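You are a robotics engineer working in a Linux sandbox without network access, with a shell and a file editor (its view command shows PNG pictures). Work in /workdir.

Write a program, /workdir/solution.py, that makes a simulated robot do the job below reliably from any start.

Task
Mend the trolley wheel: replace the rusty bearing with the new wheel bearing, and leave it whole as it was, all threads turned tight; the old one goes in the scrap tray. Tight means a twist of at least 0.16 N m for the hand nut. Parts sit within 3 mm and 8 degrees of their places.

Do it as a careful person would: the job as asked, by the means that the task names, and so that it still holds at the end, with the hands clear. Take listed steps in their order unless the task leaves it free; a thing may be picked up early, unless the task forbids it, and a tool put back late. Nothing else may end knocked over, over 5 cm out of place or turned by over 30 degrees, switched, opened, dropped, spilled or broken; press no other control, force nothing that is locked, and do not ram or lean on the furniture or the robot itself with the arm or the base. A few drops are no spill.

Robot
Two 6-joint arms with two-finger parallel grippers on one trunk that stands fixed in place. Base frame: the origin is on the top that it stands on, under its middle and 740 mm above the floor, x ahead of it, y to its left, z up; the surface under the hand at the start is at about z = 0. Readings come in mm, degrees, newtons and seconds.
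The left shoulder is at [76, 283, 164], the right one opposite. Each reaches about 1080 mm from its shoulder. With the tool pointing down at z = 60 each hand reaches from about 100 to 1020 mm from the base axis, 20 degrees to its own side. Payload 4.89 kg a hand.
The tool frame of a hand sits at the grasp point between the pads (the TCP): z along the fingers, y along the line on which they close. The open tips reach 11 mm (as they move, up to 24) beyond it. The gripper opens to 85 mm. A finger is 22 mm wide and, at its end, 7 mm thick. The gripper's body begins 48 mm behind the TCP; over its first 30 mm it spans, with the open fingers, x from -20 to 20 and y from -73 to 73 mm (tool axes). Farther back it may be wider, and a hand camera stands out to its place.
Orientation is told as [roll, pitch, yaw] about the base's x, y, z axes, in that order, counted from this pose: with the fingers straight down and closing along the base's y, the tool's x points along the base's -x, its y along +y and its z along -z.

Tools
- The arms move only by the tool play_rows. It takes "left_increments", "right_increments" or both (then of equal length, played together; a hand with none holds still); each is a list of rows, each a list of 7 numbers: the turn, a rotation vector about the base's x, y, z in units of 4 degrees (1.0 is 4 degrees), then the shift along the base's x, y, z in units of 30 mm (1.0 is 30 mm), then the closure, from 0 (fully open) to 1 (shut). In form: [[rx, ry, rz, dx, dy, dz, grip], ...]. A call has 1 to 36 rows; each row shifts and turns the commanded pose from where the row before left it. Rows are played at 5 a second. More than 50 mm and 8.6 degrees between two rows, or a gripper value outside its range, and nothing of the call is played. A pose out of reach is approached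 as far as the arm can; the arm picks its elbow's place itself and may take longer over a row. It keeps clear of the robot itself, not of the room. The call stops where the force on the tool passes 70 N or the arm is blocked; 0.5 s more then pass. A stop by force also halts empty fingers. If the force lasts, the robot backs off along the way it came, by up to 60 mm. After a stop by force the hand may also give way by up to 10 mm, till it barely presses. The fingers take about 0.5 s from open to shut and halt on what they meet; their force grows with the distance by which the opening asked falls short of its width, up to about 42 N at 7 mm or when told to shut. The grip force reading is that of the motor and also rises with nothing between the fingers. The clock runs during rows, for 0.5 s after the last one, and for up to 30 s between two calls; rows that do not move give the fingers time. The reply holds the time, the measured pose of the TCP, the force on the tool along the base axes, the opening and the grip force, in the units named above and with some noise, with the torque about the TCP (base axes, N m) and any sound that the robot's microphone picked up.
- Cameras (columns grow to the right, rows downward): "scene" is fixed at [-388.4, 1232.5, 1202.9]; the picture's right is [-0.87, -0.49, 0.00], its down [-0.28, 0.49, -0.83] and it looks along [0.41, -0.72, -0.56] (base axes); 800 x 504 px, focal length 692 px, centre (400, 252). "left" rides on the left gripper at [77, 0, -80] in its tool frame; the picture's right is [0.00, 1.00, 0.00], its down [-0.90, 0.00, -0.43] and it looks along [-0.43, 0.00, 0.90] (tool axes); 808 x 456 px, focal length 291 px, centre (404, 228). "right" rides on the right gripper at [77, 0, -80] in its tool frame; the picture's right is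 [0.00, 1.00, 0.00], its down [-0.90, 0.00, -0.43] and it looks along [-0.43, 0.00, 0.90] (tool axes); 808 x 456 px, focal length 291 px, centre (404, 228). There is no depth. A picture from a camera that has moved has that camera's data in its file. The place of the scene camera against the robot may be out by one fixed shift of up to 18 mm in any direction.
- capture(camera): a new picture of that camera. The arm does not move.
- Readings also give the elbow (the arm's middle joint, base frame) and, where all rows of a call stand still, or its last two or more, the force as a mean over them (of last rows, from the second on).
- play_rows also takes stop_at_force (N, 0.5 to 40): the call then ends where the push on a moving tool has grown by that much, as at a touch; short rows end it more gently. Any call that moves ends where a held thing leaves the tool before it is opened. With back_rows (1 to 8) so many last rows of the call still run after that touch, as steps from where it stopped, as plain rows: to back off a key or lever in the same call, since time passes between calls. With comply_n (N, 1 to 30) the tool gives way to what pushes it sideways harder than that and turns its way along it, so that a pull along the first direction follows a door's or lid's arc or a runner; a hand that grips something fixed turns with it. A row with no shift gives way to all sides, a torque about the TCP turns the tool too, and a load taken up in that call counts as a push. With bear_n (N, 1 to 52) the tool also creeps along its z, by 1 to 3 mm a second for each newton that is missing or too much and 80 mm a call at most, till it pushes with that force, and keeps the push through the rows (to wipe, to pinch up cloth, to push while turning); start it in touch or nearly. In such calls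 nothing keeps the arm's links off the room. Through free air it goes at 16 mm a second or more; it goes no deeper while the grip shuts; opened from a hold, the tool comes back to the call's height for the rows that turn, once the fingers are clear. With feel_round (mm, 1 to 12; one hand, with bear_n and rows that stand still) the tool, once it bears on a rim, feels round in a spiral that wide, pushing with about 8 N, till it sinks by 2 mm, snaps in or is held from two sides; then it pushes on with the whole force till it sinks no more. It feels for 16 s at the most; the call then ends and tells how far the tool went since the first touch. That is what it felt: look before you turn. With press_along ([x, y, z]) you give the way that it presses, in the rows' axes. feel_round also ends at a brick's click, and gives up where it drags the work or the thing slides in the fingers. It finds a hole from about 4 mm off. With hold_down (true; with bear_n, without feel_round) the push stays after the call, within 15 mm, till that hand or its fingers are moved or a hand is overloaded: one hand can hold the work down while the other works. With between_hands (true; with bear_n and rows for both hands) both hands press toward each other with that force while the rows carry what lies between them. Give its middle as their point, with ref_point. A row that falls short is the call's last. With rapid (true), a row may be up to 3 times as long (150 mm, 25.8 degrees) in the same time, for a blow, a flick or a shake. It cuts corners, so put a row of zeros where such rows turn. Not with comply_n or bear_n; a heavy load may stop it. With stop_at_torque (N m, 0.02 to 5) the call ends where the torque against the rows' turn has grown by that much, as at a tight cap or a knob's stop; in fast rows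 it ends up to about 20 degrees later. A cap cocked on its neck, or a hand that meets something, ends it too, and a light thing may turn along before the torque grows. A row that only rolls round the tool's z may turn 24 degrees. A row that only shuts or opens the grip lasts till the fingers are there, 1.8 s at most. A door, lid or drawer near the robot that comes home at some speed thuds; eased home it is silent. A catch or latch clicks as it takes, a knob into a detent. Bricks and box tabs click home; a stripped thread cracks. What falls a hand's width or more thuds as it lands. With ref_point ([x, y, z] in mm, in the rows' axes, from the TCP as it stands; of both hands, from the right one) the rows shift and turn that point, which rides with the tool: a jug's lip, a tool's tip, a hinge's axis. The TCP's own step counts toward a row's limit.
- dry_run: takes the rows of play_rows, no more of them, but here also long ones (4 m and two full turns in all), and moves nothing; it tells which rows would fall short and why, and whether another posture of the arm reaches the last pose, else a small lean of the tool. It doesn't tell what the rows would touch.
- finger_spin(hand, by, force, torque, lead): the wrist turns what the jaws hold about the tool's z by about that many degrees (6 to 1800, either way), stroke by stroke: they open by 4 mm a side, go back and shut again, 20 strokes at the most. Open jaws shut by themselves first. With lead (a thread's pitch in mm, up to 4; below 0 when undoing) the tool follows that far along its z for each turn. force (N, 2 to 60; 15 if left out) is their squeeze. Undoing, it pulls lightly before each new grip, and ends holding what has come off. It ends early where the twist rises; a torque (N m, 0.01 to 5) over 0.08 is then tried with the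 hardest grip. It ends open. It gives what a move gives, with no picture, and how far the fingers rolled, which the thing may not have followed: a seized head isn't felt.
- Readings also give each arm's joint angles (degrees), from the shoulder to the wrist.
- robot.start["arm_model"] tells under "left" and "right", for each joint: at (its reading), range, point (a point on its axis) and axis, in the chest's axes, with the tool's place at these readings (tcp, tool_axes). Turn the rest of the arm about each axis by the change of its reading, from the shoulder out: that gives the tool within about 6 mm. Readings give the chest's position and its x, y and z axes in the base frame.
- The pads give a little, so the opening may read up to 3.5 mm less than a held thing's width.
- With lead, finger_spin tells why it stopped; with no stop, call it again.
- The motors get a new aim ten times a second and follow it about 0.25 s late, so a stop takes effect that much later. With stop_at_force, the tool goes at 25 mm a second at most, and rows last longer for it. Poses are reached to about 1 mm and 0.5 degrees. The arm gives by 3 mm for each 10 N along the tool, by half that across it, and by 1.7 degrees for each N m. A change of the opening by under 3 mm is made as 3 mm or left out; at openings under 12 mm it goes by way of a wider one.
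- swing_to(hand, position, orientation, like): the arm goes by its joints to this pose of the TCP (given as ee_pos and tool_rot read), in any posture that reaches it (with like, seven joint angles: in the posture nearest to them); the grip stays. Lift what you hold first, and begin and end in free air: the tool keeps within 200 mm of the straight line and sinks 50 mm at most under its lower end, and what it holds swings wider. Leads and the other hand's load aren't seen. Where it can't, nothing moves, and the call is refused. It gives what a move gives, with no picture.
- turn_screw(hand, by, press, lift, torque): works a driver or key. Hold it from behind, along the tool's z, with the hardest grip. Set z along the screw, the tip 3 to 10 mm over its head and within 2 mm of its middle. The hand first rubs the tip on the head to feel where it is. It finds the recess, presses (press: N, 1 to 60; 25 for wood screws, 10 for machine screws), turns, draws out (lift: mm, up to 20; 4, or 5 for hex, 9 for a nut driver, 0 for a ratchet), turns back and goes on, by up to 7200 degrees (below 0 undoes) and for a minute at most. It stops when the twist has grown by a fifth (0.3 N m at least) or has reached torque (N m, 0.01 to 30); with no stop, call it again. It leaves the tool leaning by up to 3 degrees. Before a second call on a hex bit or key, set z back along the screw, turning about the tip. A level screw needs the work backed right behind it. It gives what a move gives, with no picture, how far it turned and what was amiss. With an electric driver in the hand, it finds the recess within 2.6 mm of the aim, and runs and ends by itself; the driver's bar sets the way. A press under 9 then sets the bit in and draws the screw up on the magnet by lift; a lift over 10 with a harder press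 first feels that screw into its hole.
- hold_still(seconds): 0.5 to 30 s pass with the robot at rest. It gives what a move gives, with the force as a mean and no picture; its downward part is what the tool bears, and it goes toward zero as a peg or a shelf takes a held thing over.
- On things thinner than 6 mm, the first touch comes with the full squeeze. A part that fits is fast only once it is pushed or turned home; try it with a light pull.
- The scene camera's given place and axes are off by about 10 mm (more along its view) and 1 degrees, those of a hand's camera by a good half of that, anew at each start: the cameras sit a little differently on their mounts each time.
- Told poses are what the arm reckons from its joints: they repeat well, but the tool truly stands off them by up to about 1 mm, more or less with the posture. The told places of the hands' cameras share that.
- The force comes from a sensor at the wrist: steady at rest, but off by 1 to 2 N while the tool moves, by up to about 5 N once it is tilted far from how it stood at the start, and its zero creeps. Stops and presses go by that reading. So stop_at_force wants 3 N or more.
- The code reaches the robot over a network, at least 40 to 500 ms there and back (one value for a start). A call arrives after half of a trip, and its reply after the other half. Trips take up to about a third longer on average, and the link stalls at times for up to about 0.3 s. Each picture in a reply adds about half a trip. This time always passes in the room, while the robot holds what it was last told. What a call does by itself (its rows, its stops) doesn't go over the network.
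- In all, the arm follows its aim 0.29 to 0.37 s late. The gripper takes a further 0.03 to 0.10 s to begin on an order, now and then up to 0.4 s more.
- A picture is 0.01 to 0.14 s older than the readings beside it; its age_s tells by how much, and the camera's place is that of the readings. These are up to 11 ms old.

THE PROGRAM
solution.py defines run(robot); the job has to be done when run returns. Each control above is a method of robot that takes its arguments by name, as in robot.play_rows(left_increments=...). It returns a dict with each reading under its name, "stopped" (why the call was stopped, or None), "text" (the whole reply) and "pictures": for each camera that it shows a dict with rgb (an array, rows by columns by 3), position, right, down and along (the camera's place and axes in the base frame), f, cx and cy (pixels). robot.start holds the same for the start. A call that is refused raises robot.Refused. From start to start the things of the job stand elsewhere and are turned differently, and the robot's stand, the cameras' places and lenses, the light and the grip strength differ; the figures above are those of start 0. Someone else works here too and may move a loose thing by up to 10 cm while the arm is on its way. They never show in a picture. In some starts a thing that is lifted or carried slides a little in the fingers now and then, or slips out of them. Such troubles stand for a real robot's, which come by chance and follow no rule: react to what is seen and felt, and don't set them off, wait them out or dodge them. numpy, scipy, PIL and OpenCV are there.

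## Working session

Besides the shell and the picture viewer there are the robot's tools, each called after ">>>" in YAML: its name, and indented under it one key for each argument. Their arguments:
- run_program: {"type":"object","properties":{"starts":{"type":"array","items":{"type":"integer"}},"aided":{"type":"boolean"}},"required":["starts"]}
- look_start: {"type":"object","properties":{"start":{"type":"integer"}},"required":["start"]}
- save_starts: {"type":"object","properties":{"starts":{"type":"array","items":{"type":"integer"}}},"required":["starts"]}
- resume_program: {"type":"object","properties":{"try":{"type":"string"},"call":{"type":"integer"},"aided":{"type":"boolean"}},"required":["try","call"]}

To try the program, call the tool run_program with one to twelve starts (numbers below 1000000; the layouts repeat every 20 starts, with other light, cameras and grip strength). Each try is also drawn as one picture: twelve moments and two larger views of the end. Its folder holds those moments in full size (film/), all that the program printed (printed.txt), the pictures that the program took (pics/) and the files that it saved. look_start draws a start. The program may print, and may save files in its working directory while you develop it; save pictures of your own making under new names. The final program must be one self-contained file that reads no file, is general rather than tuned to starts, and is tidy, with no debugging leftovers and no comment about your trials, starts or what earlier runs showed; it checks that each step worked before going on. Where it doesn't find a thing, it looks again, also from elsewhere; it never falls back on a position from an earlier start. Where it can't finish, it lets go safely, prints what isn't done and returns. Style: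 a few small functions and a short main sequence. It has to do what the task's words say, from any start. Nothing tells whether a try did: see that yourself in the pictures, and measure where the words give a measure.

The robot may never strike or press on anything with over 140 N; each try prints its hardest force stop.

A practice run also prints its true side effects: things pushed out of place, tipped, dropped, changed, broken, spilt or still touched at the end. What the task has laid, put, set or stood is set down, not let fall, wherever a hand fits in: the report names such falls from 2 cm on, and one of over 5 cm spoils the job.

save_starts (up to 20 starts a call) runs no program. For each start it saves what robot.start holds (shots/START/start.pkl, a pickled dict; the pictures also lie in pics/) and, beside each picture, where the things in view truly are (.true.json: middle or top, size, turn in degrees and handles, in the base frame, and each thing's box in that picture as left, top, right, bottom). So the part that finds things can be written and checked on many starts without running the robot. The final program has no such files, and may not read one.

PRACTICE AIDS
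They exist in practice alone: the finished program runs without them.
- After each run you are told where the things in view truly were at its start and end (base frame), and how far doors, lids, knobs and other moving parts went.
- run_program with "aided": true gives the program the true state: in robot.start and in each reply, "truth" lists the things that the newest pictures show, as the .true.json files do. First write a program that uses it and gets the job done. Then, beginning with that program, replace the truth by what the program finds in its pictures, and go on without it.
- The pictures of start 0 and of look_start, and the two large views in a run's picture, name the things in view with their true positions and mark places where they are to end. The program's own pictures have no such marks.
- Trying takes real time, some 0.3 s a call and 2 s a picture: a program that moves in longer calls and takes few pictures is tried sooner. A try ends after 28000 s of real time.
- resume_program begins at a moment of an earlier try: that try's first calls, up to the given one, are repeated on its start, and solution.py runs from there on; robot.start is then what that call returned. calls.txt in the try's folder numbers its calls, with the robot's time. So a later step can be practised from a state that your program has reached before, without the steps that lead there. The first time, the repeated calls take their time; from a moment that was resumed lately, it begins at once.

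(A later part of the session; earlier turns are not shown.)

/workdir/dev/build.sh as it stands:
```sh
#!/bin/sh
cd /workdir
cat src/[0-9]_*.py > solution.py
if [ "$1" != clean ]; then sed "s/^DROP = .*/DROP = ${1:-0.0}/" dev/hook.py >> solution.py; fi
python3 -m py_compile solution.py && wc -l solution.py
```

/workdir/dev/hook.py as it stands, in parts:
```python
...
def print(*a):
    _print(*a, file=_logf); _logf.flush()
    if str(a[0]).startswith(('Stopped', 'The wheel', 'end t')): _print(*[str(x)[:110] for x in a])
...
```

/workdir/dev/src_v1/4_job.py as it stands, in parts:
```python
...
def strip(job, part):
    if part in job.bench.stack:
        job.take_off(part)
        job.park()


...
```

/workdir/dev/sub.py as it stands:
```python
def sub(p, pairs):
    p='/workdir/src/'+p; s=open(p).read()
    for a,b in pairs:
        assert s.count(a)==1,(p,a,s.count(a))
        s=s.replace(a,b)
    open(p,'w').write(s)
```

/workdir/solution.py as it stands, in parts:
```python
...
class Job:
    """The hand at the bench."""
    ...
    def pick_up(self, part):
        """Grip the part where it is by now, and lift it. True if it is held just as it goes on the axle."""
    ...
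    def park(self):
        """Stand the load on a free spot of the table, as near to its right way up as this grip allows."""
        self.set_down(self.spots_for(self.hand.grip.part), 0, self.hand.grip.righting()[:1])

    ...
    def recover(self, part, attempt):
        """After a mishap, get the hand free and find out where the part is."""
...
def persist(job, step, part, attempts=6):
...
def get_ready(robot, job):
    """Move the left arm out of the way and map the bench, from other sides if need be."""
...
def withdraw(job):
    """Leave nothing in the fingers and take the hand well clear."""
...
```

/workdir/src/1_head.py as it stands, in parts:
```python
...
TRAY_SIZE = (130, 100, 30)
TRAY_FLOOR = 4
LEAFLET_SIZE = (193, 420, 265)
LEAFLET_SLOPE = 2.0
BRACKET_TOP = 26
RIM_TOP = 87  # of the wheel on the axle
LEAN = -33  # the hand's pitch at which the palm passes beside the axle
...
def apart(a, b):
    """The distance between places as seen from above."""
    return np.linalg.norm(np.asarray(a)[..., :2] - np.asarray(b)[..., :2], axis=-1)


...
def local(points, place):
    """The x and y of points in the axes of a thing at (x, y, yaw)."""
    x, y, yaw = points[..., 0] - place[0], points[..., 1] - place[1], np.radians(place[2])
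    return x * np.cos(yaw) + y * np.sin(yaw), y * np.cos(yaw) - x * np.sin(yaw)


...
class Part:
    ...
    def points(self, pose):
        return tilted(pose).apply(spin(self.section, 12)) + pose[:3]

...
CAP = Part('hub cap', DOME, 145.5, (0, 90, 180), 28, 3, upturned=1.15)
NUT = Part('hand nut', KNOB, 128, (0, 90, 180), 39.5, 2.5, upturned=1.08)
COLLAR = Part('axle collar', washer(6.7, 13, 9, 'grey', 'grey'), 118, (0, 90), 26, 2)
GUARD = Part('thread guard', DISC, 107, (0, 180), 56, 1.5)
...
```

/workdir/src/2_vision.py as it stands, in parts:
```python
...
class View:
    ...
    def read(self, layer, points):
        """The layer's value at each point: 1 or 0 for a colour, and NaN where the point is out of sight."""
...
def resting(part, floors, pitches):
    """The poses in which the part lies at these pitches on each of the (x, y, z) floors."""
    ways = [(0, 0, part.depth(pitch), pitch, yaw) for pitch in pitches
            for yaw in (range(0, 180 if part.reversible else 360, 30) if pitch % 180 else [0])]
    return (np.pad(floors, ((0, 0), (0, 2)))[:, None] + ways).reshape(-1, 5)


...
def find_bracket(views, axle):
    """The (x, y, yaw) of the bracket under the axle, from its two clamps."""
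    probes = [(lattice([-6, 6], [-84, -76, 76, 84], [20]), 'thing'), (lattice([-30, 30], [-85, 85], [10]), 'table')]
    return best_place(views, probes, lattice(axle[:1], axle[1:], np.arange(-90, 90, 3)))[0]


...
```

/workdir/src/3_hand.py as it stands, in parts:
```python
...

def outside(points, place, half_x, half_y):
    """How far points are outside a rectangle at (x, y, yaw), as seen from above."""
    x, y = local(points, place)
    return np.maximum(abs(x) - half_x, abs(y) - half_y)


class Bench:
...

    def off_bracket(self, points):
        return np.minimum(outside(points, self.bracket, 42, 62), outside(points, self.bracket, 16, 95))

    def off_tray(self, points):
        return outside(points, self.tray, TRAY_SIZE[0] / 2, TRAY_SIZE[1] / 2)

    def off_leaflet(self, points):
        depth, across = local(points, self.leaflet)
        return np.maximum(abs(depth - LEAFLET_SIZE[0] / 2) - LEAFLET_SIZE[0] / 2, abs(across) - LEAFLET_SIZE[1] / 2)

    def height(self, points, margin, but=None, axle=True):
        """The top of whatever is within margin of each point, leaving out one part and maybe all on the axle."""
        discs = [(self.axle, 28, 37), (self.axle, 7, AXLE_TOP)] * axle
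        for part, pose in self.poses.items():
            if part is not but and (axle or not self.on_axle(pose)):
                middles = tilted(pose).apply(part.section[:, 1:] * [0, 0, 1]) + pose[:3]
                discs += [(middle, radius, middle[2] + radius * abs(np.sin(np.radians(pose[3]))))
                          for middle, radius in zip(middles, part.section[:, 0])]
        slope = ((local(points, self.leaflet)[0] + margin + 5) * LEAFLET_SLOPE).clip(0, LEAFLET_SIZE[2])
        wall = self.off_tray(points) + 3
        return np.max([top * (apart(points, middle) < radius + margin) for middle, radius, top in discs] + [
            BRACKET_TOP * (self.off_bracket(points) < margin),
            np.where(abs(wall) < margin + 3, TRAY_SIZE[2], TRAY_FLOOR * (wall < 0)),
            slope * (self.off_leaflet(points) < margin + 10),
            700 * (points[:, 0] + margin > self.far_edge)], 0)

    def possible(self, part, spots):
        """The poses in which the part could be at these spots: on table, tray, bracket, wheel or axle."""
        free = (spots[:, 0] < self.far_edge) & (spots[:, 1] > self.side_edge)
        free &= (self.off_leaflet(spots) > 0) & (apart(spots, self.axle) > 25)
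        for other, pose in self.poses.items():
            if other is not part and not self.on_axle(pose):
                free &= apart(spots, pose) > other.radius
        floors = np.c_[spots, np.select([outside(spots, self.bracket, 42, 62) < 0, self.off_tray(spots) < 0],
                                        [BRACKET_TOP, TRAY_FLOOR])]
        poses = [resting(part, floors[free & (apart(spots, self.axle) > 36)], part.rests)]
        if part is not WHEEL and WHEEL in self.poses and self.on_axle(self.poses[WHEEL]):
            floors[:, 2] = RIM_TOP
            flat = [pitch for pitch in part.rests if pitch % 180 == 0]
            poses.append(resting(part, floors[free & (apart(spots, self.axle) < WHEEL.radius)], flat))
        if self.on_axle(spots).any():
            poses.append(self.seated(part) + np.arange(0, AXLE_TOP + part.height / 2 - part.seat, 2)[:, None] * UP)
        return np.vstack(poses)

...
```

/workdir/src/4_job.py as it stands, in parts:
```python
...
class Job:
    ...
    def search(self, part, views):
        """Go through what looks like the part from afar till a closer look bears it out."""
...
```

View /tmp/a.png

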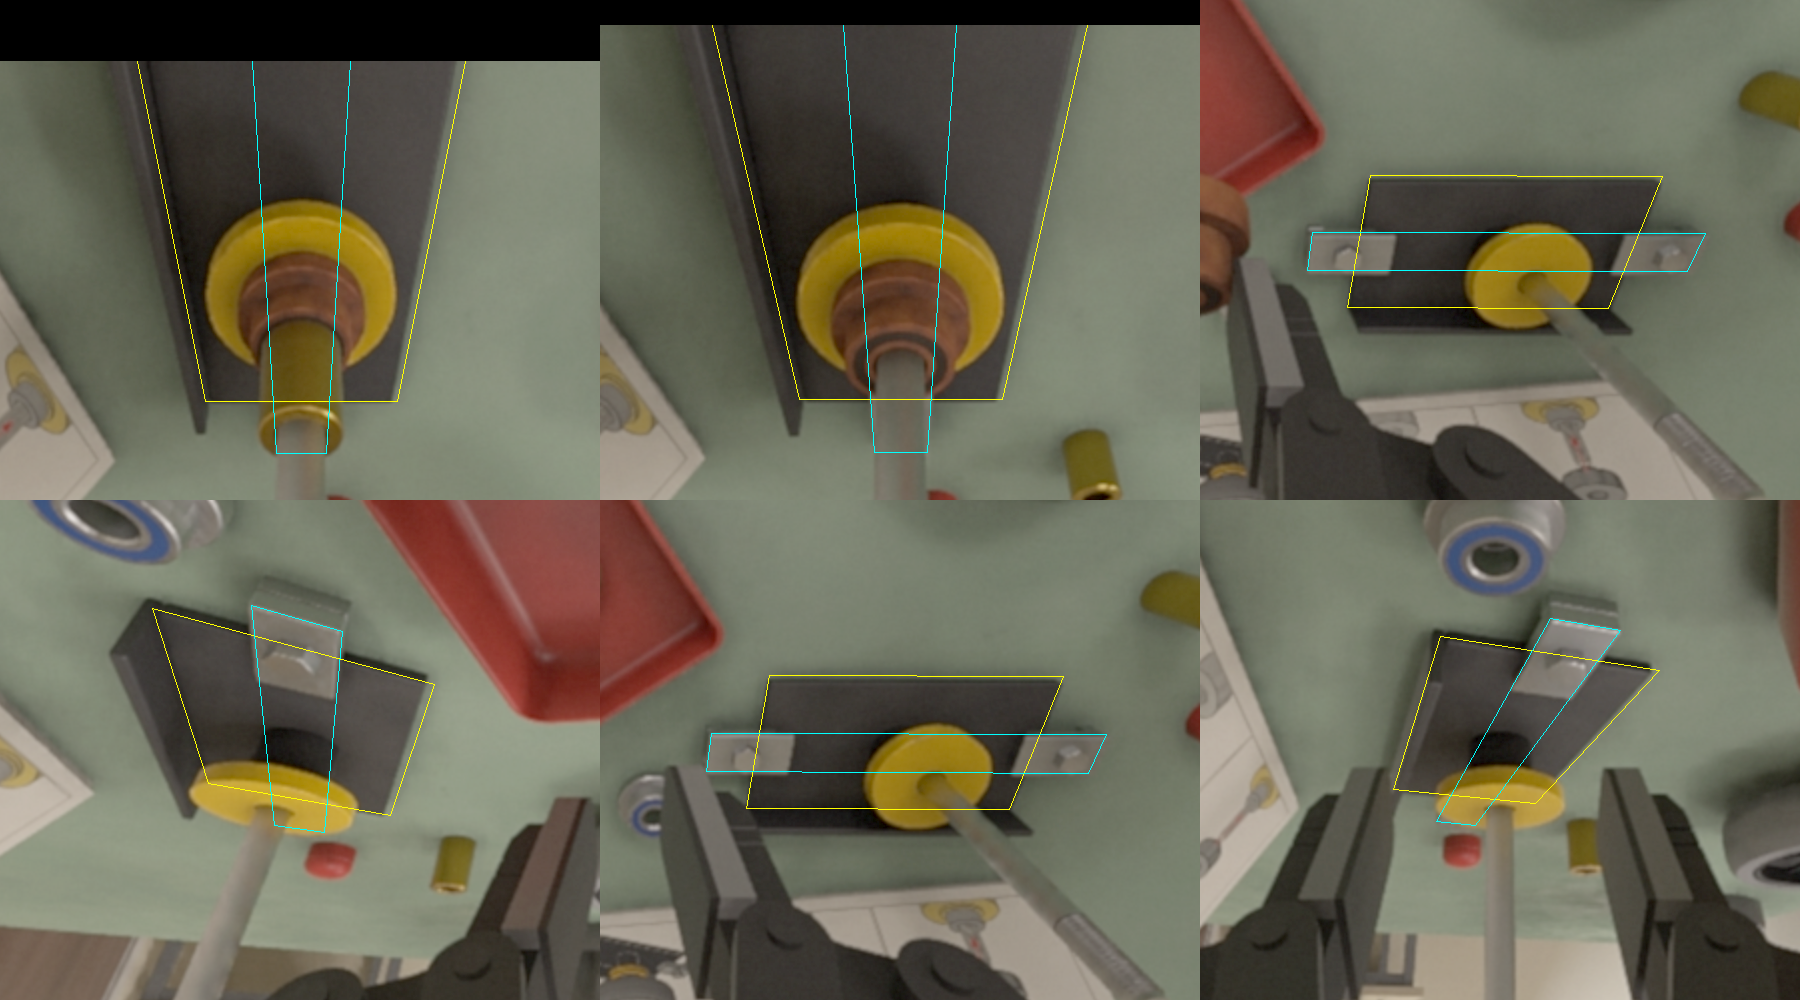

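```bash
cd /workdir && cat > /tmp/e3.py <<'E'
exec(open('dev/sub.py').read())
sub('1_head.py',[("BRACKET_TOP = 26\n","PLATE_TOP = 6\nBRACKET = [(41, 75, 0, 0, PLATE_TOP), (13, 24, 0, -79, 17), (13, 24, 0, 79, 17), (3, 75, 39, 0, 32)]  # box and top\n")])
sub('2_vision.py',[("[-84, -76, 76, 84], [20])","[-95, -85, 85, 95], [12])"),("[-85, 85], [10])","[-88, 88], [0])")])
sub('3_hand.py',[
('''def outside(points, place, half_x, half_y):
    """How far points are outside a rectangle at (x, y, yaw), as seen from above."""
    x, y = local(points, place)
    return np.maximum(abs(x) - half_x, abs(y) - half_y)
''','''def outside(points, place, half_x, half_y, middle_x=0, middle_y=0):
    """How far points are outside a box of a thing at (x, y, yaw), as seen from above."""
    x, y = local(points, place)
    return np.maximum(abs(x - middle_x) - half_x, abs(y - middle_y) - half_y)
'''),
('''    def off_bracket(self, points):
        return np.minimum(outside(points, self.bracket, 42, 62), outside(points, self.bracket, 16, 95))

''',''),
('''        depth, across = local(points, self.leaflet)
        return np.maximum(abs(depth - LEAFLET_SIZE[0] / 2) - LEAFLET_SIZE[0] / 2, abs(across) - LEAFLET_SIZE[1] / 2)
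''','''        return outside(points, self.leaflet, LEAFLET_SIZE[0] / 2, LEAFLET_SIZE[1] / 2, LEAFLET_SIZE[0] / 2)
'''),
('''        return np.max([top * (apart(points, middle) < radius + margin) for middle, radius, top in discs] + [
            BRACKET_TOP * (self.off_bracket(points) < margin),
            np.where(abs(wall) < margin + 3, TRAY_SIZE[2], TRAY_FLOOR * (wall < 0)),
            slope * (self.off_leaflet(points) < margin + 10),
            700 * (points[:, 0] + margin > self.far_edge)], 0)
''','''        return np.max([*(top * (apart(points, middle) < radius + margin) for middle, radius, top in discs),
                       *(top * (outside(points, self.bracket, *box) < margin) for *box, top in BRACKET),
                       np.where(abs(wall) < margin + 3, TRAY_SIZE[2], TRAY_FLOOR * (wall < 0)),
                       slope * (self.off_leaflet(points) < margin + 10),
                       700 * (points[:, 0] + margin > self.far_edge)], 0)
'''),
('''        floors = np.c_[spots, np.select([outside(spots, self.bracket, 42, 62) < 0, self.off_tray(spots) < 0],
                                        [BRACKET_TOP, TRAY_FLOOR])]
        poses = [resting(part, floors[free & (apart(spots, self.axle) > 36)], part.rests)]
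''','''        on_plate, in_tray = outside(spots, self.bracket, *BRACKET[0][:4]) < 0, self.off_tray(spots) < 0
        floors = np.c_[spots, np.select([on_plate, in_tray], [PLATE_TOP, TRAY_FLOOR])]
        poses = [resting(part, floors[free], part.rests)]
'''),
])
E
python3 /tmp/e3.py && cat > dev/flip.py <<'E'

def _flip_run(robot):
    job = Job(robot); get_ready(robot, job)
    for part in (CAP, NUT, COLLAR, GUARD):
        persist(job, take_off, part)
    for part in (GUARD, NUT, CAP):
        for n in range(3):
            if job.bench.poses[part][3] == 180: break
            print('== FLIP', part.name)
            lean = part.lean; part.lean = lambda pitch: lean(pitch + 180)
            stays = job.stays; g = part.grip
            try:
                ways = job.ways_to_grip
                job.ways_to_grip = lambda p: (w for w in ways(p) if w[0] is not p.grip)
                job.pick_up(part); job.park()
            except Trouble as e: print('flip trouble', e); job.recover(part, 1)
            finally: del part.lean; del job.ways_to_grip
        print('== FLIPPED', part.name, job.bench.poses[part])
    for part in (GUARD, COLLAR, NUT, CAP):
        persist(job, refit, part)
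    print('The wheel is whole.')
    withdraw(job)
_run = _flip_run
E
dev/build.sh 0.0 && cat dev/flip.py >> solution.py
```

```text
1121 solution.py
```

>>> run_program:
  starts: [1,2]
  aided: true

```text
start 1: the program ran to its end; ended at 2551 s after 1525 calls; force stops 1, the hardest at 70 N; side effects: none; picture: runs/027_start1/film.png
truly, at the start (base frame, mm): wheel bearing middle [391.0, -49.0, 10.0], turned 136.0 degrees; wheel bearing middle [354.0, 82.0, 98.0], turned -90.0 degrees; thread guard middle [354.0, 82.0, 32.0], turned -90.0 degrees; thread guard middle [354.0, 82.0, 113.0], turned -90.0 degrees; spoked wheel middle [354.0, 82.0, 72.0], turned -90.0 degrees; axle collar middle [354.0, 82.0, 123.0], turned -90.0 degrees; hand nut middle [354.0, 82.0, 135.0], turned -90.0 degrees; hub cap middle [354.0, 82.0, 156.0], turned -90.0 degrees; scrap tray top [260.0, -102.0, 4.0], turned 37.0 degrees; leaflet middle [567.0, 0.0, 133.0], turned -83.0 degrees; light switch rocker middle [736.0, 600.0, 453.0], turned to 7.0 degrees (shut -7.0, open 7.0); scrap tray middle [260.0, -102.0, 15.0], turned 37.0 degrees
truly, at the end (base frame, mm): wheel bearing middle [391.0, -49.0, 10.0], turned 136.0 degrees; wheel bearing middle [354.0, 82.0, 98.0], turned -90.0 degrees; thread guard middle [354.0, 82.0, 32.0], turned -90.0 degrees; thread guard middle [354.0, 82.0, 113.0], turned -75.0 degrees; spoked wheel middle [354.0, 82.0, 72.0], turned -90.0 degrees; axle collar middle [354.0, 82.0, 123.0], turned -90.0 degrees; hand nut middle [354.0, 82.0, 135.0], turned -46.0 degrees; hub cap middle [354.0, 82.0, 156.0], turned 27.0 degrees; scrap tray top [260.0, -102.0, 4.0], turned 37.0 degrees; leaflet middle [567.0,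 0.0, 133.0], turned -83.0 degrees; scrap tray middle [260.0, -102.0, 15.0], turned 37.0 degrees
truly, parts that move: light switch rocker turns from -7 (shut) to 7 (open) degrees: 7 at the start, 7 to 7 on the way, 7 at the end
The wheel is whole.
end t 2550.7 calls 1525 test drops 0 cpu 218

start 2: the program ran to its end; ended at 3405 s after 5500 calls; force stops 0; side effects: none; picture: runs/027_start2/film.png
truly, at the start (base frame, mm): wheel bearing middle [243.0, -84.0, 10.0], turned 74.0 degrees; thread guard middle [204.0, 32.0, 113.0], turned -90.0 degrees; spoked wheel middle [204.0, 32.0, 72.0], turned -90.0 degrees; hand nut middle [204.0, 32.0, 135.0], turned -90.0 degrees; hub cap middle [204.0, 32.0, 156.0], turned -90.0 degrees; leaflet middle [459.0, 124.0, 133.0], turned -93.0 degrees
truly, at the end (base frame, mm): wheel bearing middle [243.0, -84.0, 10.0], turned 74.0 degrees; thread guard middle [204.0, 32.0, 113.0], turned -75.0 degrees; spoked wheel middle [204.0, 32.0, 72.0], turned -90.0 degrees; hand nut middle [204.0, 32.0, 135.0], turned -138.0 degrees; hub cap middle [204.0, 32.0, 156.0], turned 65.0 degrees; scrap tray top [162.0, -270.0, 4.0], turned 132.0 degrees; leaflet middle [459.0, 124.0, 133.0], turned -93.0 degrees; scrap tray middle [162.0, -270.0, 15.0], turned 132.0 degrees
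The wheel is whole.
end t 3405.2 calls 5500 test drops 0 cpu 459
```

```bash
cd /workdir && cat > dev/brief.py <<'E'
import sys,re
L=open('/workdir/runs/%s/log.txt'%sys.argv[1]).read().splitlines(); lo,hi=(int(a) for a in sys.argv[2:4]); call=0; out=[]
for i,l in enumerate(L):
    l=re.sub(r'\s+',' ',l).strip().replace('[ ','[')
    m=re.search(r'(?:call|see|>>) (\d+)',l)
    if m: call=int(m[1])
    if not lo<=call<=hi or l.startswith(('dry:','close','spot_tray')): continue
    if l.startswith('see'):
        if i+1<len(L) and L[i+1].strip().startswith('see') and ' v3' not in l and ' v1' not in l: continue
        l=re.sub(r' \d\.\ds \|.*err','',l)
    l=re.sub(r'^(approach|feel_to)\(.*?\) -> ',r'\1 ',l); l=re.sub(r' w [\d.]+ F.*','',l); l=re.sub(r'^(!! \w+)\(.*\) the',r'\1 the',l)
    out.append(l[:125])
print('\n'.join(out))
E
python3 dev/brief.py 027_start1 140 1525 | grep -E "FLIP|!!|flip|>>|v3|approach" | cut -c1-110 | head -120
```

```text
== FLIP thread guard
approach ('grip-40', False, array([376.6, -258.7, 88.5, -39.8, 90.3]))
see 175 thread guard [386.7 -264.2 5.5 180. -10.3] fit 0.62 v3 [-1.3 -0.2 -0.5] tilt 180
== FLIPPED thread guard [386.7 -264.2 5.5 180. -10.3]
== FLIP hand nut
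approach ('grip-40', False, array([323.9, 249.3, 90.3, -40. , 15.1]))
see 201 hand nut [267.7 192.6 7.5 0. -11.1] fit 0.62 v3 [-0.3 -0.4 -0.5] tilt 0
approach ('grip-40', False, array([259.6, 190. , 90.6, -40. , 15.2]))
see 228 hand nut [267.5 192.7 7.5 0. -10.3] fit 0.63 v3 [-0.5 -0.3 -0.5] tilt 0
approach ('grip-40', False, array([258.6, 190.1, 90.3, -40.1, 14.9]))
see 272 hand nut [472.3 -344.8 7.5 180. -8. ] fit 0.67 v3 [-0.7 0.2 -0.5] tilt 180
== FLIPPED hand nut [472.3 -344.8 7.5 180. -8. ]
== FLIP hub cap
approach ('grip-40', False, array([371.7, -169.8, 91.6, -40.1, 90.1]))
see 318 hub cap [327.8 -209.6 10.2 180. 27.8] fit 0.78 v3 [-1.2 0.4 0.2] tilt 180
== FLIPPED hub cap [327.8 -209.6 10.2 180. 27.8]
approach ('grip-220', False, array([386.2, -272. , 88.7, -39.9, 90.1]))
see 354 thread guard [400.8 -300.7 5.5 0. -16.7] fit 0.71 v3 0.6s
approach ('grip0', True, array([400.3, -300.3, 86.5, 0.2, 0. ]))
>> 367 the right tool went since the first touch: [-0.5, 0.3, 0.0]
>> 367 stopped in row 5 (right hand): it sank and bears again, or is held from two sides; the commanded pose i
approach ('grip0', True, array([223.7, 8.1, 91. , 0.2, -0.1]))
approach ('grip-220', False, array([471.8, -354. , 90.5, -39.6, 90.3]))
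see 413 hand nut [475.2 -346.8 7.5 180. -2.2] fit 0.68 v3 0.6s
approach ('grip-220', False, array([475.3, -355.6, 92.2, -40.1, 90.2]))
see 439 hand nut [475.2 -346.9 7.5 180. -3.2] fit 0.67 v3 0.7s
approach ('grip-220', False, array([475.6, -355.7, 92.4, -40. , 90.3]))
see 482 hand nut [402.7 -283.2 7.5 0. 18.3] fit 0.65 v3 [-1.3 -0.2 -0.5] tilt 0
approach ('grip0', True, array([402.1, -283. , 89.6, 0.1, 0.1]))
>> 495 the right tool went since the first touch: [0.3, 0.1, -0.8]
>> 495 stopped in row 5 (right hand): it sank and bears again, or is held from two sides; the commanded pose i
>> 532 stopped in row 5 (right hand): the torque grew by the amount asked; the commanded pose is now the measu
see 559 hand nut [353.4 82.1 135.5 0. -26. ] fit 0.48 v3 [-0.6 0.1 0.5] tilt 0
approach ('grip-220', False, array([330.2, -218.6, 93.2, -40.1, 105.2]))
see 597 hub cap [365.3 -129.3 10.2 180. 3.4] fit 0.83 v3 [-0.7 -0.3 0.2] tilt 180
approach ('grip-220', False, array([367.6, -138.7, 91.5, -39.8, 105.2]))
see 635 hub cap [363.3 -131.8 10.2 180. -2. ] fit 0.81 v3 [-0.7 -0.8 0.2] tilt 180
approach ('grip-220', False, array([365.3, -140.8, 91.3, -39.9, 105.1]))
see 672 hub cap [358.5 -125.5 10.2 180. -1.7] fit 0.83 v3 [-0.5 0.5 0.2] tilt 180
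approach ('grip-220', False, array([363.1, -133.6, 92.3, -39.7, 120. ]))
see 701 hub cap [358.5 -125.7 10.2 180. 34.3] fit 0.82 v3 [-0.5 0.3 0.2] tilt 180
approach ('grip-220', False, array([363.7, -134.4, 91.5, -40. , 120. ]))
see 738 hub cap [361.5 -130.6 10.2 180. -27.4] fit 0.82 v3 [-0.5 0.4 0.2] tilt 180
approach ('grip-220', False, array([363.4, -140. , 91.5, -40. , 105.2]))
see 775 hub cap [363.1 -129.7 10.2 180. 2. ] fit 0.82 v3 [-0.9 -0.7 0.2] tilt 180
see 811 hub cap [363.3 -129.6 10.2 180. 27.4] fit 0.82 v3 [-0.7 -0.6 0.2] tilt 180
approach ('grip-220', False, array([365.9, -138.5, 91.7, -39.9, 104.6]))
see 838 hub cap [363.6 -129.7 10.2 180. 31.4] fit 0.81 v3 [-0.4 -0.7 0.2] tilt 180
approach ('grip-220', False, array([365.3, -139.1, 91.3, -39.8, 105.1]))
see 876 hub cap [367.2 -127.6 10.2 180. 26.1] fit 0.81 v3 [-0.8 -0.6 0.2] tilt 180
approach ('grip-220', False, array([369.5, -137.3, 92. , -40. , 105.4]))
see 913 hub cap [367.8 -128.2 10.2 180. -28.8] fit 0.82 v3 [-1.2 -0.2 0.2] tilt 180
approach ('grip-220', False, array([368.9, -137.8, 92. , -39.9, 89.9]))
see 951 hub cap [368.8 -128.1 10.2 180. -7.4] fit 0.83 v3 [-0.2 -0.1 0.2] tilt 180
approach ('grip-220', False, array([369.3, -137.1, 91.2, -40. , 90.2]))
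see 990 hub cap [375.6 -126.1 10.2 180. 1.3] fit 0.83 v3 [-0.4 -0.1 0.2] tilt 180
approach ('grip-220', False, array([380. , -135. , 92. , -40.1, 120.3]))
see 1028 hub cap [374.8 -133.1 10.2 180. 31.6] fit 0.81 v3 [-1.2 -0.1 0.2] tilt 180
see 1063 hub cap [374.8 -132.8 10.2 180. -38.8] fit 0.83 v3 [-1.2 0.2 0.2] tilt 180
approach ('grip-220', False, array([380.1, -142. , 92.3, -39.9, 120.1]))
see 1090 hub cap [375.5 -132.5 10.2 180. 4.7] fit 0.81 v3 [-0.5 0.5 0.2] tilt 180
approach ('grip-220', False, array([380.1, -140.9, 91.5, -40.1, 119.7]))
see 1118 hub cap [375.3 -132.7 10.2 180. 22.3] fit 0.83 v3 [-0.7 0.3 0.2] tilt 180
approach ('grip-220', False, array([379.9, -140.6, 91.5, -39.9, 120.1]))
see 1153 hub cap [363.5 -132.1 10.2 180. 19.8] fit 0.82 v3 [-0.5 -0.1 0.2] tilt 180
approach ('grip-220', False, array([365.6, -141.5, 91.2, -40.1, 104.7]))
see 1182 hub cap [363.9 -132.6 10.2 180. -8.7] fit 0.81 v3 [-0.1 -0.6 0.2] tilt 180
approach ('grip-220', False, array([363.7, -142. , 91.7, -39.9, 90. ]))
see 1219 hub cap [358.3 -136.3 10.2 180. -8.8] fit 0.80 v3 [-0.7 -0.3 0.2] tilt 180
approach ('grip-220', False, array([360.8, -144.9, 91.5, -39.9, 105.1]))
see 1256 hub cap [368.8 -127.6 10.2 180. 34.1] fit 0.81 v3 [-1.2 0.4 0.2] tilt 180
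approach ('grip-220', False, array([371. , -136.7, 91.4, -40. , 104.9]))
see 1285 hub cap [369. -127.9 10.2 180. -2.2] fit 0.82 v3 [-1. 0.1 0.2] tilt 180
approach ('grip-220', False, array([370.6, -137.1, 91.5, -39.9, 104.7]))
see 1314 hub cap [369.2 -127.8 10.2 180. -1.8] fit 0.82 v3 [-0.8 0.2 0.2] tilt 180
approach ('grip-220', False, array([371.4, -136.7, 91.7, -39.7, 105.4]))
see 1349 hub cap [364.4 -132.3 10.2 180. -29.2] fit 0.82 v3 [-0.6 -0.3 0.2] tilt 180
approach ('grip-220', False, array([364.1, -141.9, 91.8, -40.2, 90.1]))
see 1387 hub cap [376.2 -155.2 13.8 90. 104.1] fit 0.58 v3 [-0.8 -0.2 -0.2] tilt 90
see 1423 hub cap [376. -154.9 13.8 90. 108.6] fit 0.58 v3 [-1. 0.1 -0.2] tilt 90
approach ('grip70', False, array([374.3, -149.4, 93.2, -19.8, -71.5]))
see 1447 hub cap [376.7 -154.9 13.8 90. 102.1] fit 0.57 v3 [-0.3 0.1 -0.2] tilt 90
approach ('grip70', False, array([374.7, -149.6, 93.7, -19.9, -78. ]))
see 1470 hub cap [376. -155.4 13.8 90. 105.7] fit 0.58 v3 [-1. -0.4 -0.2] tilt 90
approach ('grip70', False, array([375.1, -150.6, 92.6, -20.1, -74.4]))
>> 1483 stops so far: 1, the hardest at 70 N
>> 1483 stopped in row 1 (right hand): the force on the tool passed its limit at 70 N (the readings are from a
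>> 1484 stops so far: 1, the hardest at 70 N
>> 1488 stops so far: 1, the hardest at 70 N
>> 1489 stops so far: 1, the hardest at 70 N
>> 1492 stops so far: 1, the hardest at 70 N
>> 1495 stops so far: 1, the hardest at 70 N
>> 1498 stops so far: 1, the hardest at 70 N
>> 1499 stops so far: 1, the hardest at 70 N
>> 1502 stops so far: 1, the hardest at 70 N
>> 1505 stops so far: 1, the hardest at 70 N
see 1506 hub cap [371.2 -160.9 10.2 0. 2.5] fit 0.71 v3 [-0.8 0.1 0.2] tilt 0
>> 1508 stops so far: 1, the hardest at 70 N
>> 1509 stops so far: 1, the hardest at 70 N
approach ('grip0', True, array([371.2, -161. , 92.5, -0.1, 0.1]))
>> 1511 stops so far: 1, the hardest at 70 N
>> 1513 stops so far: 1, the hardest at 70 N
>> 1514 stops so far: 1, the hardest at 70 N
>> 1516 stops so far: 1, the hardest at 70 N
>> 1517 stops so far: 1, the hardest at 70 N
>> 1518 heard: snap
>> 1518 stops so far: 1, the hardest at 70 N
>> 1519 stops so far: 1, the hardest at 70 N
>> 1520 stops so far: 1, the hardest at 70 N
>> 1522 stops so far: 1, the hardest at 70 N
>> 1523 stops so far: 1, the hardest at 70 N
>> 1524 stops so far: 1, the hardest at 70 N
>> 1525 stops so far: 1, the hardest at 70 N
```

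```bash
cd /workdir && python3 dev/brief.py 027_start1 560 700 | cut -c1-140 | head -40; echo ...; python3 dev/brief.py 027_start1 1349 1486 | grep -v "stops so far" | cut -c1-170 | head -60
```

```text
see 565 hub cap [328. -209.1 10.2 180. -6.3] fit 0.79 v1 [-1. 0.9 0.2] tilt 180
feel_to False [330.7 -218.7 26.7 -40.1 105.2]
see 567 hub cap [327.5 -206.5 10.2 180. 5.8] fit 0.67 v1 [-1.5 3.5 0.2] tilt 180
feel_to False [330.5 -218.7 41.1 -40.1 105.2]
== set_down(_,0,_) t 1008.6 call 569
feel_to True [376.2 -178. 21.6 69.4 -75.7]
see 577 hub cap [365.4 -129.3 10.2 180. -19.7] fit 0.85 v1 [-0.6 -0.3 0.2] tilt 180
== search(hub cap,_) t 1039.7 call 588
see 597 hub cap [365.3 -129.3 10.2 180. 3.4] fit 0.83 v3 [-0.7 -0.3 0.2] tilt 180
== pick_up(hub cap) t 1056.7 call 597
approach ('grip-220', False, array([367.6, -138.7, 91.5, -39.8, 105.2]))
see 602 hub cap [364.9 -129.4 10.2 180. -8.1] fit 0.80 v1 [-1.1 -0.4 0.2] tilt 180
feel_to False [367.5 -138.3 27. -40.1 104.9]
see 604 hub cap [364.6 -129.1 10.2 180. -3.4] fit 0.62 v1 [-1.4 -0.1 0.2] tilt 180
feel_to False [367.1 -138.6 41.8 -40.2 104.9]
== set_down(_,0,_) t 1069.3 call 606
feel_to True [377.1 -178. 19.5 68.8 -76.3]
see 614 hub cap [364. -130.9 10.2 180. 9.3] fit 0.84 v1 [-0. 0.1 0.2] tilt 180
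== search(hub cap,_) t 1100.0 call 625
see 635 hub cap [363.3 -131.8 10.2 180. -2. ] fit 0.81 v3 [-0.7 -0.8 0.2] tilt 180
== pick_up(hub cap) t 1118.5 call 635
approach ('grip-220', False, array([365.3, -140.8, 91.3, -39.9, 105.1]))
see 640 hub cap [363.3 -132. 10.2 180. 5.2] fit 0.81 v1 [-0.7 -1. 0.2] tilt 180
feel_to False [365.4 -140.8 27.3 -39.9 105.1]
see 642 hub cap [362.6 -130.9 10.2 180. 20.3] fit 0.62 v1 [-1.4 0.1 0.2] tilt 180
feel_to False [366.4 -141.2 42.1 -39.9 105.1]
== set_down(_,0,_) t 1131.1 call 644
feel_to True [376. -177.7 21.1 69.7 -75. ]
see 652 hub cap [359. -125.4 10.2 180. 23. ] fit 0.85 v1 [-0. 0.6 0.2] tilt 180
== search(hub cap,_) t 1162.2 call 663
see 672 hub cap [358.5 -125.5 10.2 180. -1.7] fit 0.83 v3 [-0.5 0.5 0.2] tilt 180
== pick_up(hub cap) t 1179.2 call 672
approach ('grip-220', False, array([363.1, -133.6, 92.3, -39.7, 120. ]))
see 677 hub cap [358.2 -126. 10.2 180. 19.6] fit 0.76 v1 [-0.8 0. 0.2] tilt 180
feel_to False [363.5 -133.5 26.4 -40.2 120.1]
see 679 hub cap [355.7 -121.5 10.2 180. 7.1] fit 0.56 v1 [-3.3 4.5 0.2] tilt 180
== search(hub cap,_) t 1208.0 call 692
...
see 1349 hub cap [364.4 -132.3 10.2 180. -29.2] fit 0.82 v3 [-0.6 -0.3 0.2] tilt 180
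== pick_up(hub cap) t 2267.0 call 1349
approach ('grip-220', False, array([364.1, -141.9, 91.8, -40.2, 90.1]))
see 1354 hub cap [364.5 -132.3 10.2 180. 12.7] fit 0.77 v1 [-0.5 -0.3 0.2] tilt 180
feel_to False [364.3 -141.9 26.6 -40.2 90.1]
see 1356 hub cap [365.2 -128. 10.2 180. 18.6] fit 0.58 v1 [0.2 4. 0.2] tilt 180
feel_to False [364.5 -141.8 41.1 -39.7 90. ]
== set_down(_,0,_) t 2280.1 call 1358
feel_to True [377.2 -177.8 20. 68.2 -73.9]
see 1366 hub cap [373.8 -157.9 13.8 90. 195.4] fit 0.46 v1 [-3.2 -2.9 -0.2] tilt 90
== search(hub cap,_) t 2311.1 call 1377
see 1387 hub cap [376.2 -155.2 13.8 90. 104.1] fit 0.58 v3 [-0.8 -0.2 -0.2] tilt 90
== recover(hub cap,3) t 2329.7 call 1387
feel_to False [375.4 -155.3 178.7 0. 135.1]
== search(hub cap,_) t 2368.3 call 1414
see 1423 hub cap [376. -154.9 13.8 90. 108.6] fit 0.58 v3 [-1. 0.1 -0.2] tilt 90
== pick_up(hub cap) t 2382.0 call 1423
approach ('grip70', False, array([374.3, -149.4, 93.2, -19.8, -71.5]))
see 1428 hub cap [378.4 -163.5 10.2 0. 1.2] fit 0.77 v1 [1.4 -8.5 -3.8] tilt 90
== search(hub cap,_) t 2403.2 call 1438
see 1447 hub cap [376.7 -154.9 13.8 90. 102.1] fit 0.57 v3 [-0.3 0.1 -0.2] tilt 90
approach ('grip70', False, array([374.7, -149.6, 93.7, -19.9, -78. ]))
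see 1451 hub cap [377.9 -163.4 10.2 0. -19.6] fit 0.76 v1 [0.9 -8.4 -3.8] tilt 90
== search(hub cap,_) t 2440.8 call 1461
see 1470 hub cap [376. -155.4 13.8 90. 105.7] fit 0.58 v3 [-1. -0.4 -0.2] tilt 90
approach ('grip70', False, array([375.1, -150.6, 92.6, -20.1, -74.4]))
feel_to False [374.9 -150.7 28.5 -20.1 -73.9]
feel_to False [374.8 -151. 42.7 -20.1 -73.9]
== set_down(_,0,_) t 2474.6 call 1477
feel_to True [376.2 -173.8 19.5 67.8 -76.7]
>> 1483 stopped in row 1 (right hand): the force on the tool passed its limit at 70 N (the readings are from after the stop);
see 1485 hub cap [371.3 -164.2 13.8 90. 217. ] fit 0.48 v1 [-0.7 -3.2 3.8] tilt 0
```

```bash
cd /workdir && python3 dev/brief.py 027_start2 140 5500 | grep -E "FLIP|!!|flip|v3" | awk '{$2=""; print}' | sed -E 's/\[[^]]*\] tilt/tilt/' | cut -c1-80 | awk '{k=$1" "$2" "$3" "$NF; if(k==p){n++}else{if(n)print "   x"n; print; n=0}; p=k}' | head -60; grep dry: runs/027_start2/log.txt | sed -E 's/row [0-9, ]+//g; s/[0-9.]+//g' | cut -c1-90 | sort | uniq -c | sort -rn | head -4
```

```text
==  thread guard
see  thread guard [440.6 -393.7 5.5 180. 3.8] fit 0.64 v3 tilt 180
==  thread guard [440.6 -393.7 5.5 180. 3.8]
==  hand nut
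see  hand nut [139. -108.4 7.5 0. 10.5] fit 0.64 v3 tilt 0
   x1
see  hand nut [119.3 -114.4 7.5 180. 28.3] fit 0.72 v3 tilt 180
==  hand nut [119.3 -114.4 7.5 180. 28.3]
==  hub cap
see  hub cap [275.4 166.4 10.2 180. -1.1] fit 0.84 v3 tilt 180
==  hub cap [275.4 166.4 10.2 180. -1.1]
see  thread guard [439.2 -389.6 5.5 0. 18.5] fit 0.74 v3 tilt 0
see  hand nut [119.4 -113.9 7.5 180. -1. ] fit 0.71 v3 tilt 180
   x1
see  hand nut [119.2 -109.6 7.5 0. -6.3] fit 0.64 v3 tilt 0
see  hub cap [259.3 -169.3 10.2 180. -1.5] fit 0.84 v3 tilt 180
   x21
!!  the hand was stopped on its way [142. -106.7 111.5 46.9 165.1] 42.0 call 317
see  hub cap [175.4 -113. 10.2 180. -31.3] fit 0.87 v3 tilt 180
   x14
see  hub cap [150.3 -101.8 13.8 90. -1.7] fit 0.63 v3 tilt 90
   x2
see  hub cap [224.5 -284.8 17.8 90. 132.1] fit 0.26 v3 tilt 0
   x2
!!  the hub cap is out of reach [189.8 -240.6 118.7 0.2 134.9] 41.5 call 5446
see  hub cap [142. -107.7 10.2 0. 29.5] fit 0.76 v3 tilt 0
    956       dry: right hand would fall short: 
    484       dry: right hand would fall short: (: the arm would meet the robot's body; short by  
    262       dry: right hand would fall short: (: the arm would m
    194       dry: right hand would fall short: (: the arm woul
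```

```bash
cd /workdir && grep -n ">> 1483 stopped" -B4 -A3 runs/027_start1/log.txt | cut -c1-260; grep -E "^ *148[1-5]\b" runs/027_start1/calls.txt | cut -c1-260; grep "feel_to(.* 70\. " runs/027_start1/log.txt | cut -c1-150 | tail -8
```

```text
503-   feel_to([ 374.9 -150.7   43.4  -20.1  -73.9],20) -> False [ 374.8 -151.    42.7  -20.1  -73.9] w 27.5 F [-1.9, -1.3, -1.4]
504-== set_down(_,0,_) t 2474.6 call 1477
505-   feel_to([ 375.6 -173.5    8.    70.   -75. ],3) -> True [ 376.2 -173.8   19.5   67.8  -76.7] w 27.5 F [4.8, 7.2, 8.6]
506-      >> 1483 stops so far: 1, the hardest at 70 N
507:      >> 1483 stopped in row 1 (right hand): the force on the tool passed its limit at 70 N (the readings are from after the stop); the commanded pose is now the measured one
508-      >> 1484 stops so far: 1, the hardest at 70 N
509-   see 1485 hub cap [ 371.3 -164.2   13.8   90.   217. ] fit 0.48 v1 0.4s | hub cap err [-0.7 -3.2  3.8] tilt 0
510-      >> 1488 stops so far: 1, the hardest at 70 N
1481 2482.0 s play_rows
1482 2485.6 s play_rows
1483 2486.3 s play_rows
1484 2488.1 s play_rows
1485 2488.2 s capture
   feel_to([ 380.9 -174.3    8.    70.   -75. ],3) -> True [ 380.8 -173.2   20.8   69.3  -75.6] w 28.1 F [3.2, 2.4, 4.5]
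   feel_to([ 380.9 -174.3    8.    70.   -75. ],3) -> True [ 380.7 -174.3   21.1   69.8  -74.6] w 28.1 F [1.7, 1.2, 12.5]
   feel_to([ 376.9 -178.3    8.    70.   -75. ],3) -> True [ 377.3 -178.    21.7   70.2  -74.8] w 28.1 F [4.3, 9.8, 17.7]
   feel_to([ 376.9 -178.3    8.    70.   -75. ],3) -> True [ 377.3 -177.5   20.2   69.2  -75.5] w 28.1 F [4.9, 0.6, 2.3]
   feel_to([ 376.9 -178.3    8.    70.   -75. ],3) -> True [ 377.7 -177.9   20.4   68.1  -74.4] w 27.5 F [4.1, 2.7, 5.4]
   feel_to([ 376.9 -178.3    8.    70.   -75. ],3) -> True [ 376.8 -177.7   23.1   67.4  -73.6] w 28.1 F [3.7, 4.5, 13.6]
   feel_to([ 376.9 -178.3    8.    70.   -75. ],3) -> True [ 377.2 -177.8   20.    68.2  -73.9] w 28.1 F [3.4, 2.4, 7.0]
   feel_to([ 375.6 -173.5    8.    70.   -75. ],3) -> True [ 376.2 -173.8   19.5   67.8  -76.7] w 27.5 F [4.8, 7.2, 8.6]
```

```bash
cd /workdir && grep -v "dry:" runs/027_start2/log.txt | grep -n "see .* hub cap \[ *150.3" | head -2; grep -v "dry:" runs/027_start2/log.txt | sed -n '/see .* hub cap \[ *150.3/,$p' | grep -E "see|==|!!|approach" | sed -E 's/ +/ /g; s/[0-9.]+s \|//' | cut -c1-130 | head -50
```

```text
628:   see 4974 hub cap [ 150.3 -101.8   13.8   90.    -1.7] fit 0.63 v3 0.3s | hub cap err [ 0.3  0.2 -0.2] tilt 90
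 see 4974 hub cap [ 150.3 -101.8 13.8 90. -1.7] fit 0.63 v3  hub cap err [ 0.3 0.2 -0.2] tilt 90
== pick_up(hub cap) t 3135.2 call 4974
 approach(hub cap) -> ('grip90', False, array([ 150.1, -101.8, 93. , 0.2, 178.2]))
 see 4978 hub cap [ 143.2 -102. 10.2 0. 20.9] fit 0.66 v1  hub cap err [-6.8 0. -3.8] tilt 90
== search(hub cap,_) t 3155.2 call 4989
 see 4989 hub cap [ 149.6 -101.7 13.8 90. 361.5] fit 0.68 v4  hub cap err [-0.4 0.3 -0.2] tilt 90
 see 4999 hub cap [ 150.1 -102.2 13.8 90. -1.7] fit 0.67 v3  hub cap err [ 0.1 -0.2 -0.2] tilt 90
 approach(hub cap) -> ('grip90', False, array([ 149.9, -103. , 93.6, 0. , 178.3]))
 see 5003 hub cap [ 144.1 -101.6 10.2 0. 17.8] fit 0.68 v1  hub cap err [-5.9 0.4 -3.8] tilt 90
== search(hub cap,_) t 3190.3 call 5013
 see 5013 hub cap [ 150.1 -102.2 13.8 90. 359.5] fit 0.69 v4  hub cap err [ 0.1 -0.2 -0.2] tilt 90
 see 5023 hub cap [ 149.7 -102.3 13.8 90. -1. ] fit 0.65 v3  hub cap err [-0.3 -0.3 -0.2] tilt 90
 approach(hub cap) -> ('grip90', False, array([ 149.9, -102.9, 93.3, 0.1, 179.2]))
== set_down(_,0,_) t 3215.8 call 5029
 see 5049 hub cap [ 142. -108.1 10.2 0. -6.2] fit 0.62 v1  hub cap err [-0. -0.1 0.2] tilt 0
== search(hub cap,_) t 3229.6 call 5184
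 see 5184 hub cap [ 141.8 -108.2 10.2 0. -3.2] fit 0.60 v1  hub cap err [-0.2 -0.2 0.2] tilt 0
 see 5316 hub cap [0. 0. 0. 0. 0.] fit 0.00 v0  hub cap err [-142. 108. -10.] tilt 0
 see 5316 hub cap [576.2 263.2 13.8 90. 115.5] fit 0.50 v1  leaflet err [ 117.2 139.2 -119.2] tilt 0
 see 5316 hub cap [0. 0. 0. 0. 0.] fit 0.00 v0  hub cap err [-142. 108. -10.] tilt 0
 see 5316 hub cap [ 166.5 -216.1 17.8 90. 223. ] fit 0.45 v1  scrap tray err [ 4.5 53.9 2.8] tilt 0
 see 5416 hub cap [ 154.3 -205.3 17.8 90. 217.4] fit 0.36 v1  scrap tray err [-7.7 64.7 2.8] tilt 0
 see 5416 hub cap [ 231.6 -293.6 13.8 90. 224.1] fit 0.38 v1  scrap tray err [ 69.6 -23.6 -1.2] tilt 0
 see 5428 hub cap [ 224.5 -284.8 17.8 90. 132.1] fit 0.26 v3  scrap tray err [ 62.5 -14.8 2.8] tilt 0
 see 5428 hub cap [ 208.1 -262.5 17.8 90. 223.7] fit 0.31 v1  scrap tray err [46.1 7.5 2.8] tilt 0
 see 5437 hub cap [ 226.4 -285.2 17.8 90. 228. ] fit 0.26 v3  scrap tray err [ 64.4 -15.2 2.8] tilt 0
 see 5437 hub cap [ 189.1 -241.3 17.8 90. 222.9] fit 0.31 v1  scrap tray err [27.1 28.7 2.8] tilt 0
 see 5446 hub cap [ 155. -206.6 17.8 90. 219.4] fit 0.30 v3  scrap tray err [-7. 63.4 2.8] tilt 0
== pick_up(hub cap) t 3329.8 call 5446
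 !! approach(hub cap) the hub cap is out of reach [ 189.8 -240.6 118.7 0.2 134.9] 41.5 call 5446
== recover(hub cap,7) t 3329.8 call 5446
== search(hub cap,_) t 3366.3 call 5472
 see 5472 hub cap [ 142.3 -107.6 10.2 0. -0.8] fit 0.82 v7  hub cap err [0.3 0.4 0.2] tilt 0
 see 5481 hub cap [ 142. -107.7 10.2 0. 29.5] fit 0.76 v3  hub cap err [0. 0.3 0.2] tilt 0
== pick_up(hub cap) t 3378.0 call 5481
 approach(hub cap) -> ('grip0', True, array([ 141.8, -108.9, 91.9, 0.1, 15.4]))
 see 5485 hub cap [ 141.8 -107.7 10.2 0. 6.9] fit 0.78 v1  hub cap err [-0.2 0.3 0.2] tilt 0
 see 5487 hub cap [ 142.1 -107.7 10.2 0. 18.7] fit 0.76 v1  hub cap err [0.1 0.3 0.2] tilt 0
== put_on() t 3389.9 call 5489
 see 5496 hub cap [203.7 32.2 155.7 0. 16.6] fit 0.77 v1  hub cap err [-0.3 0.2 -0.3] tilt 0
```

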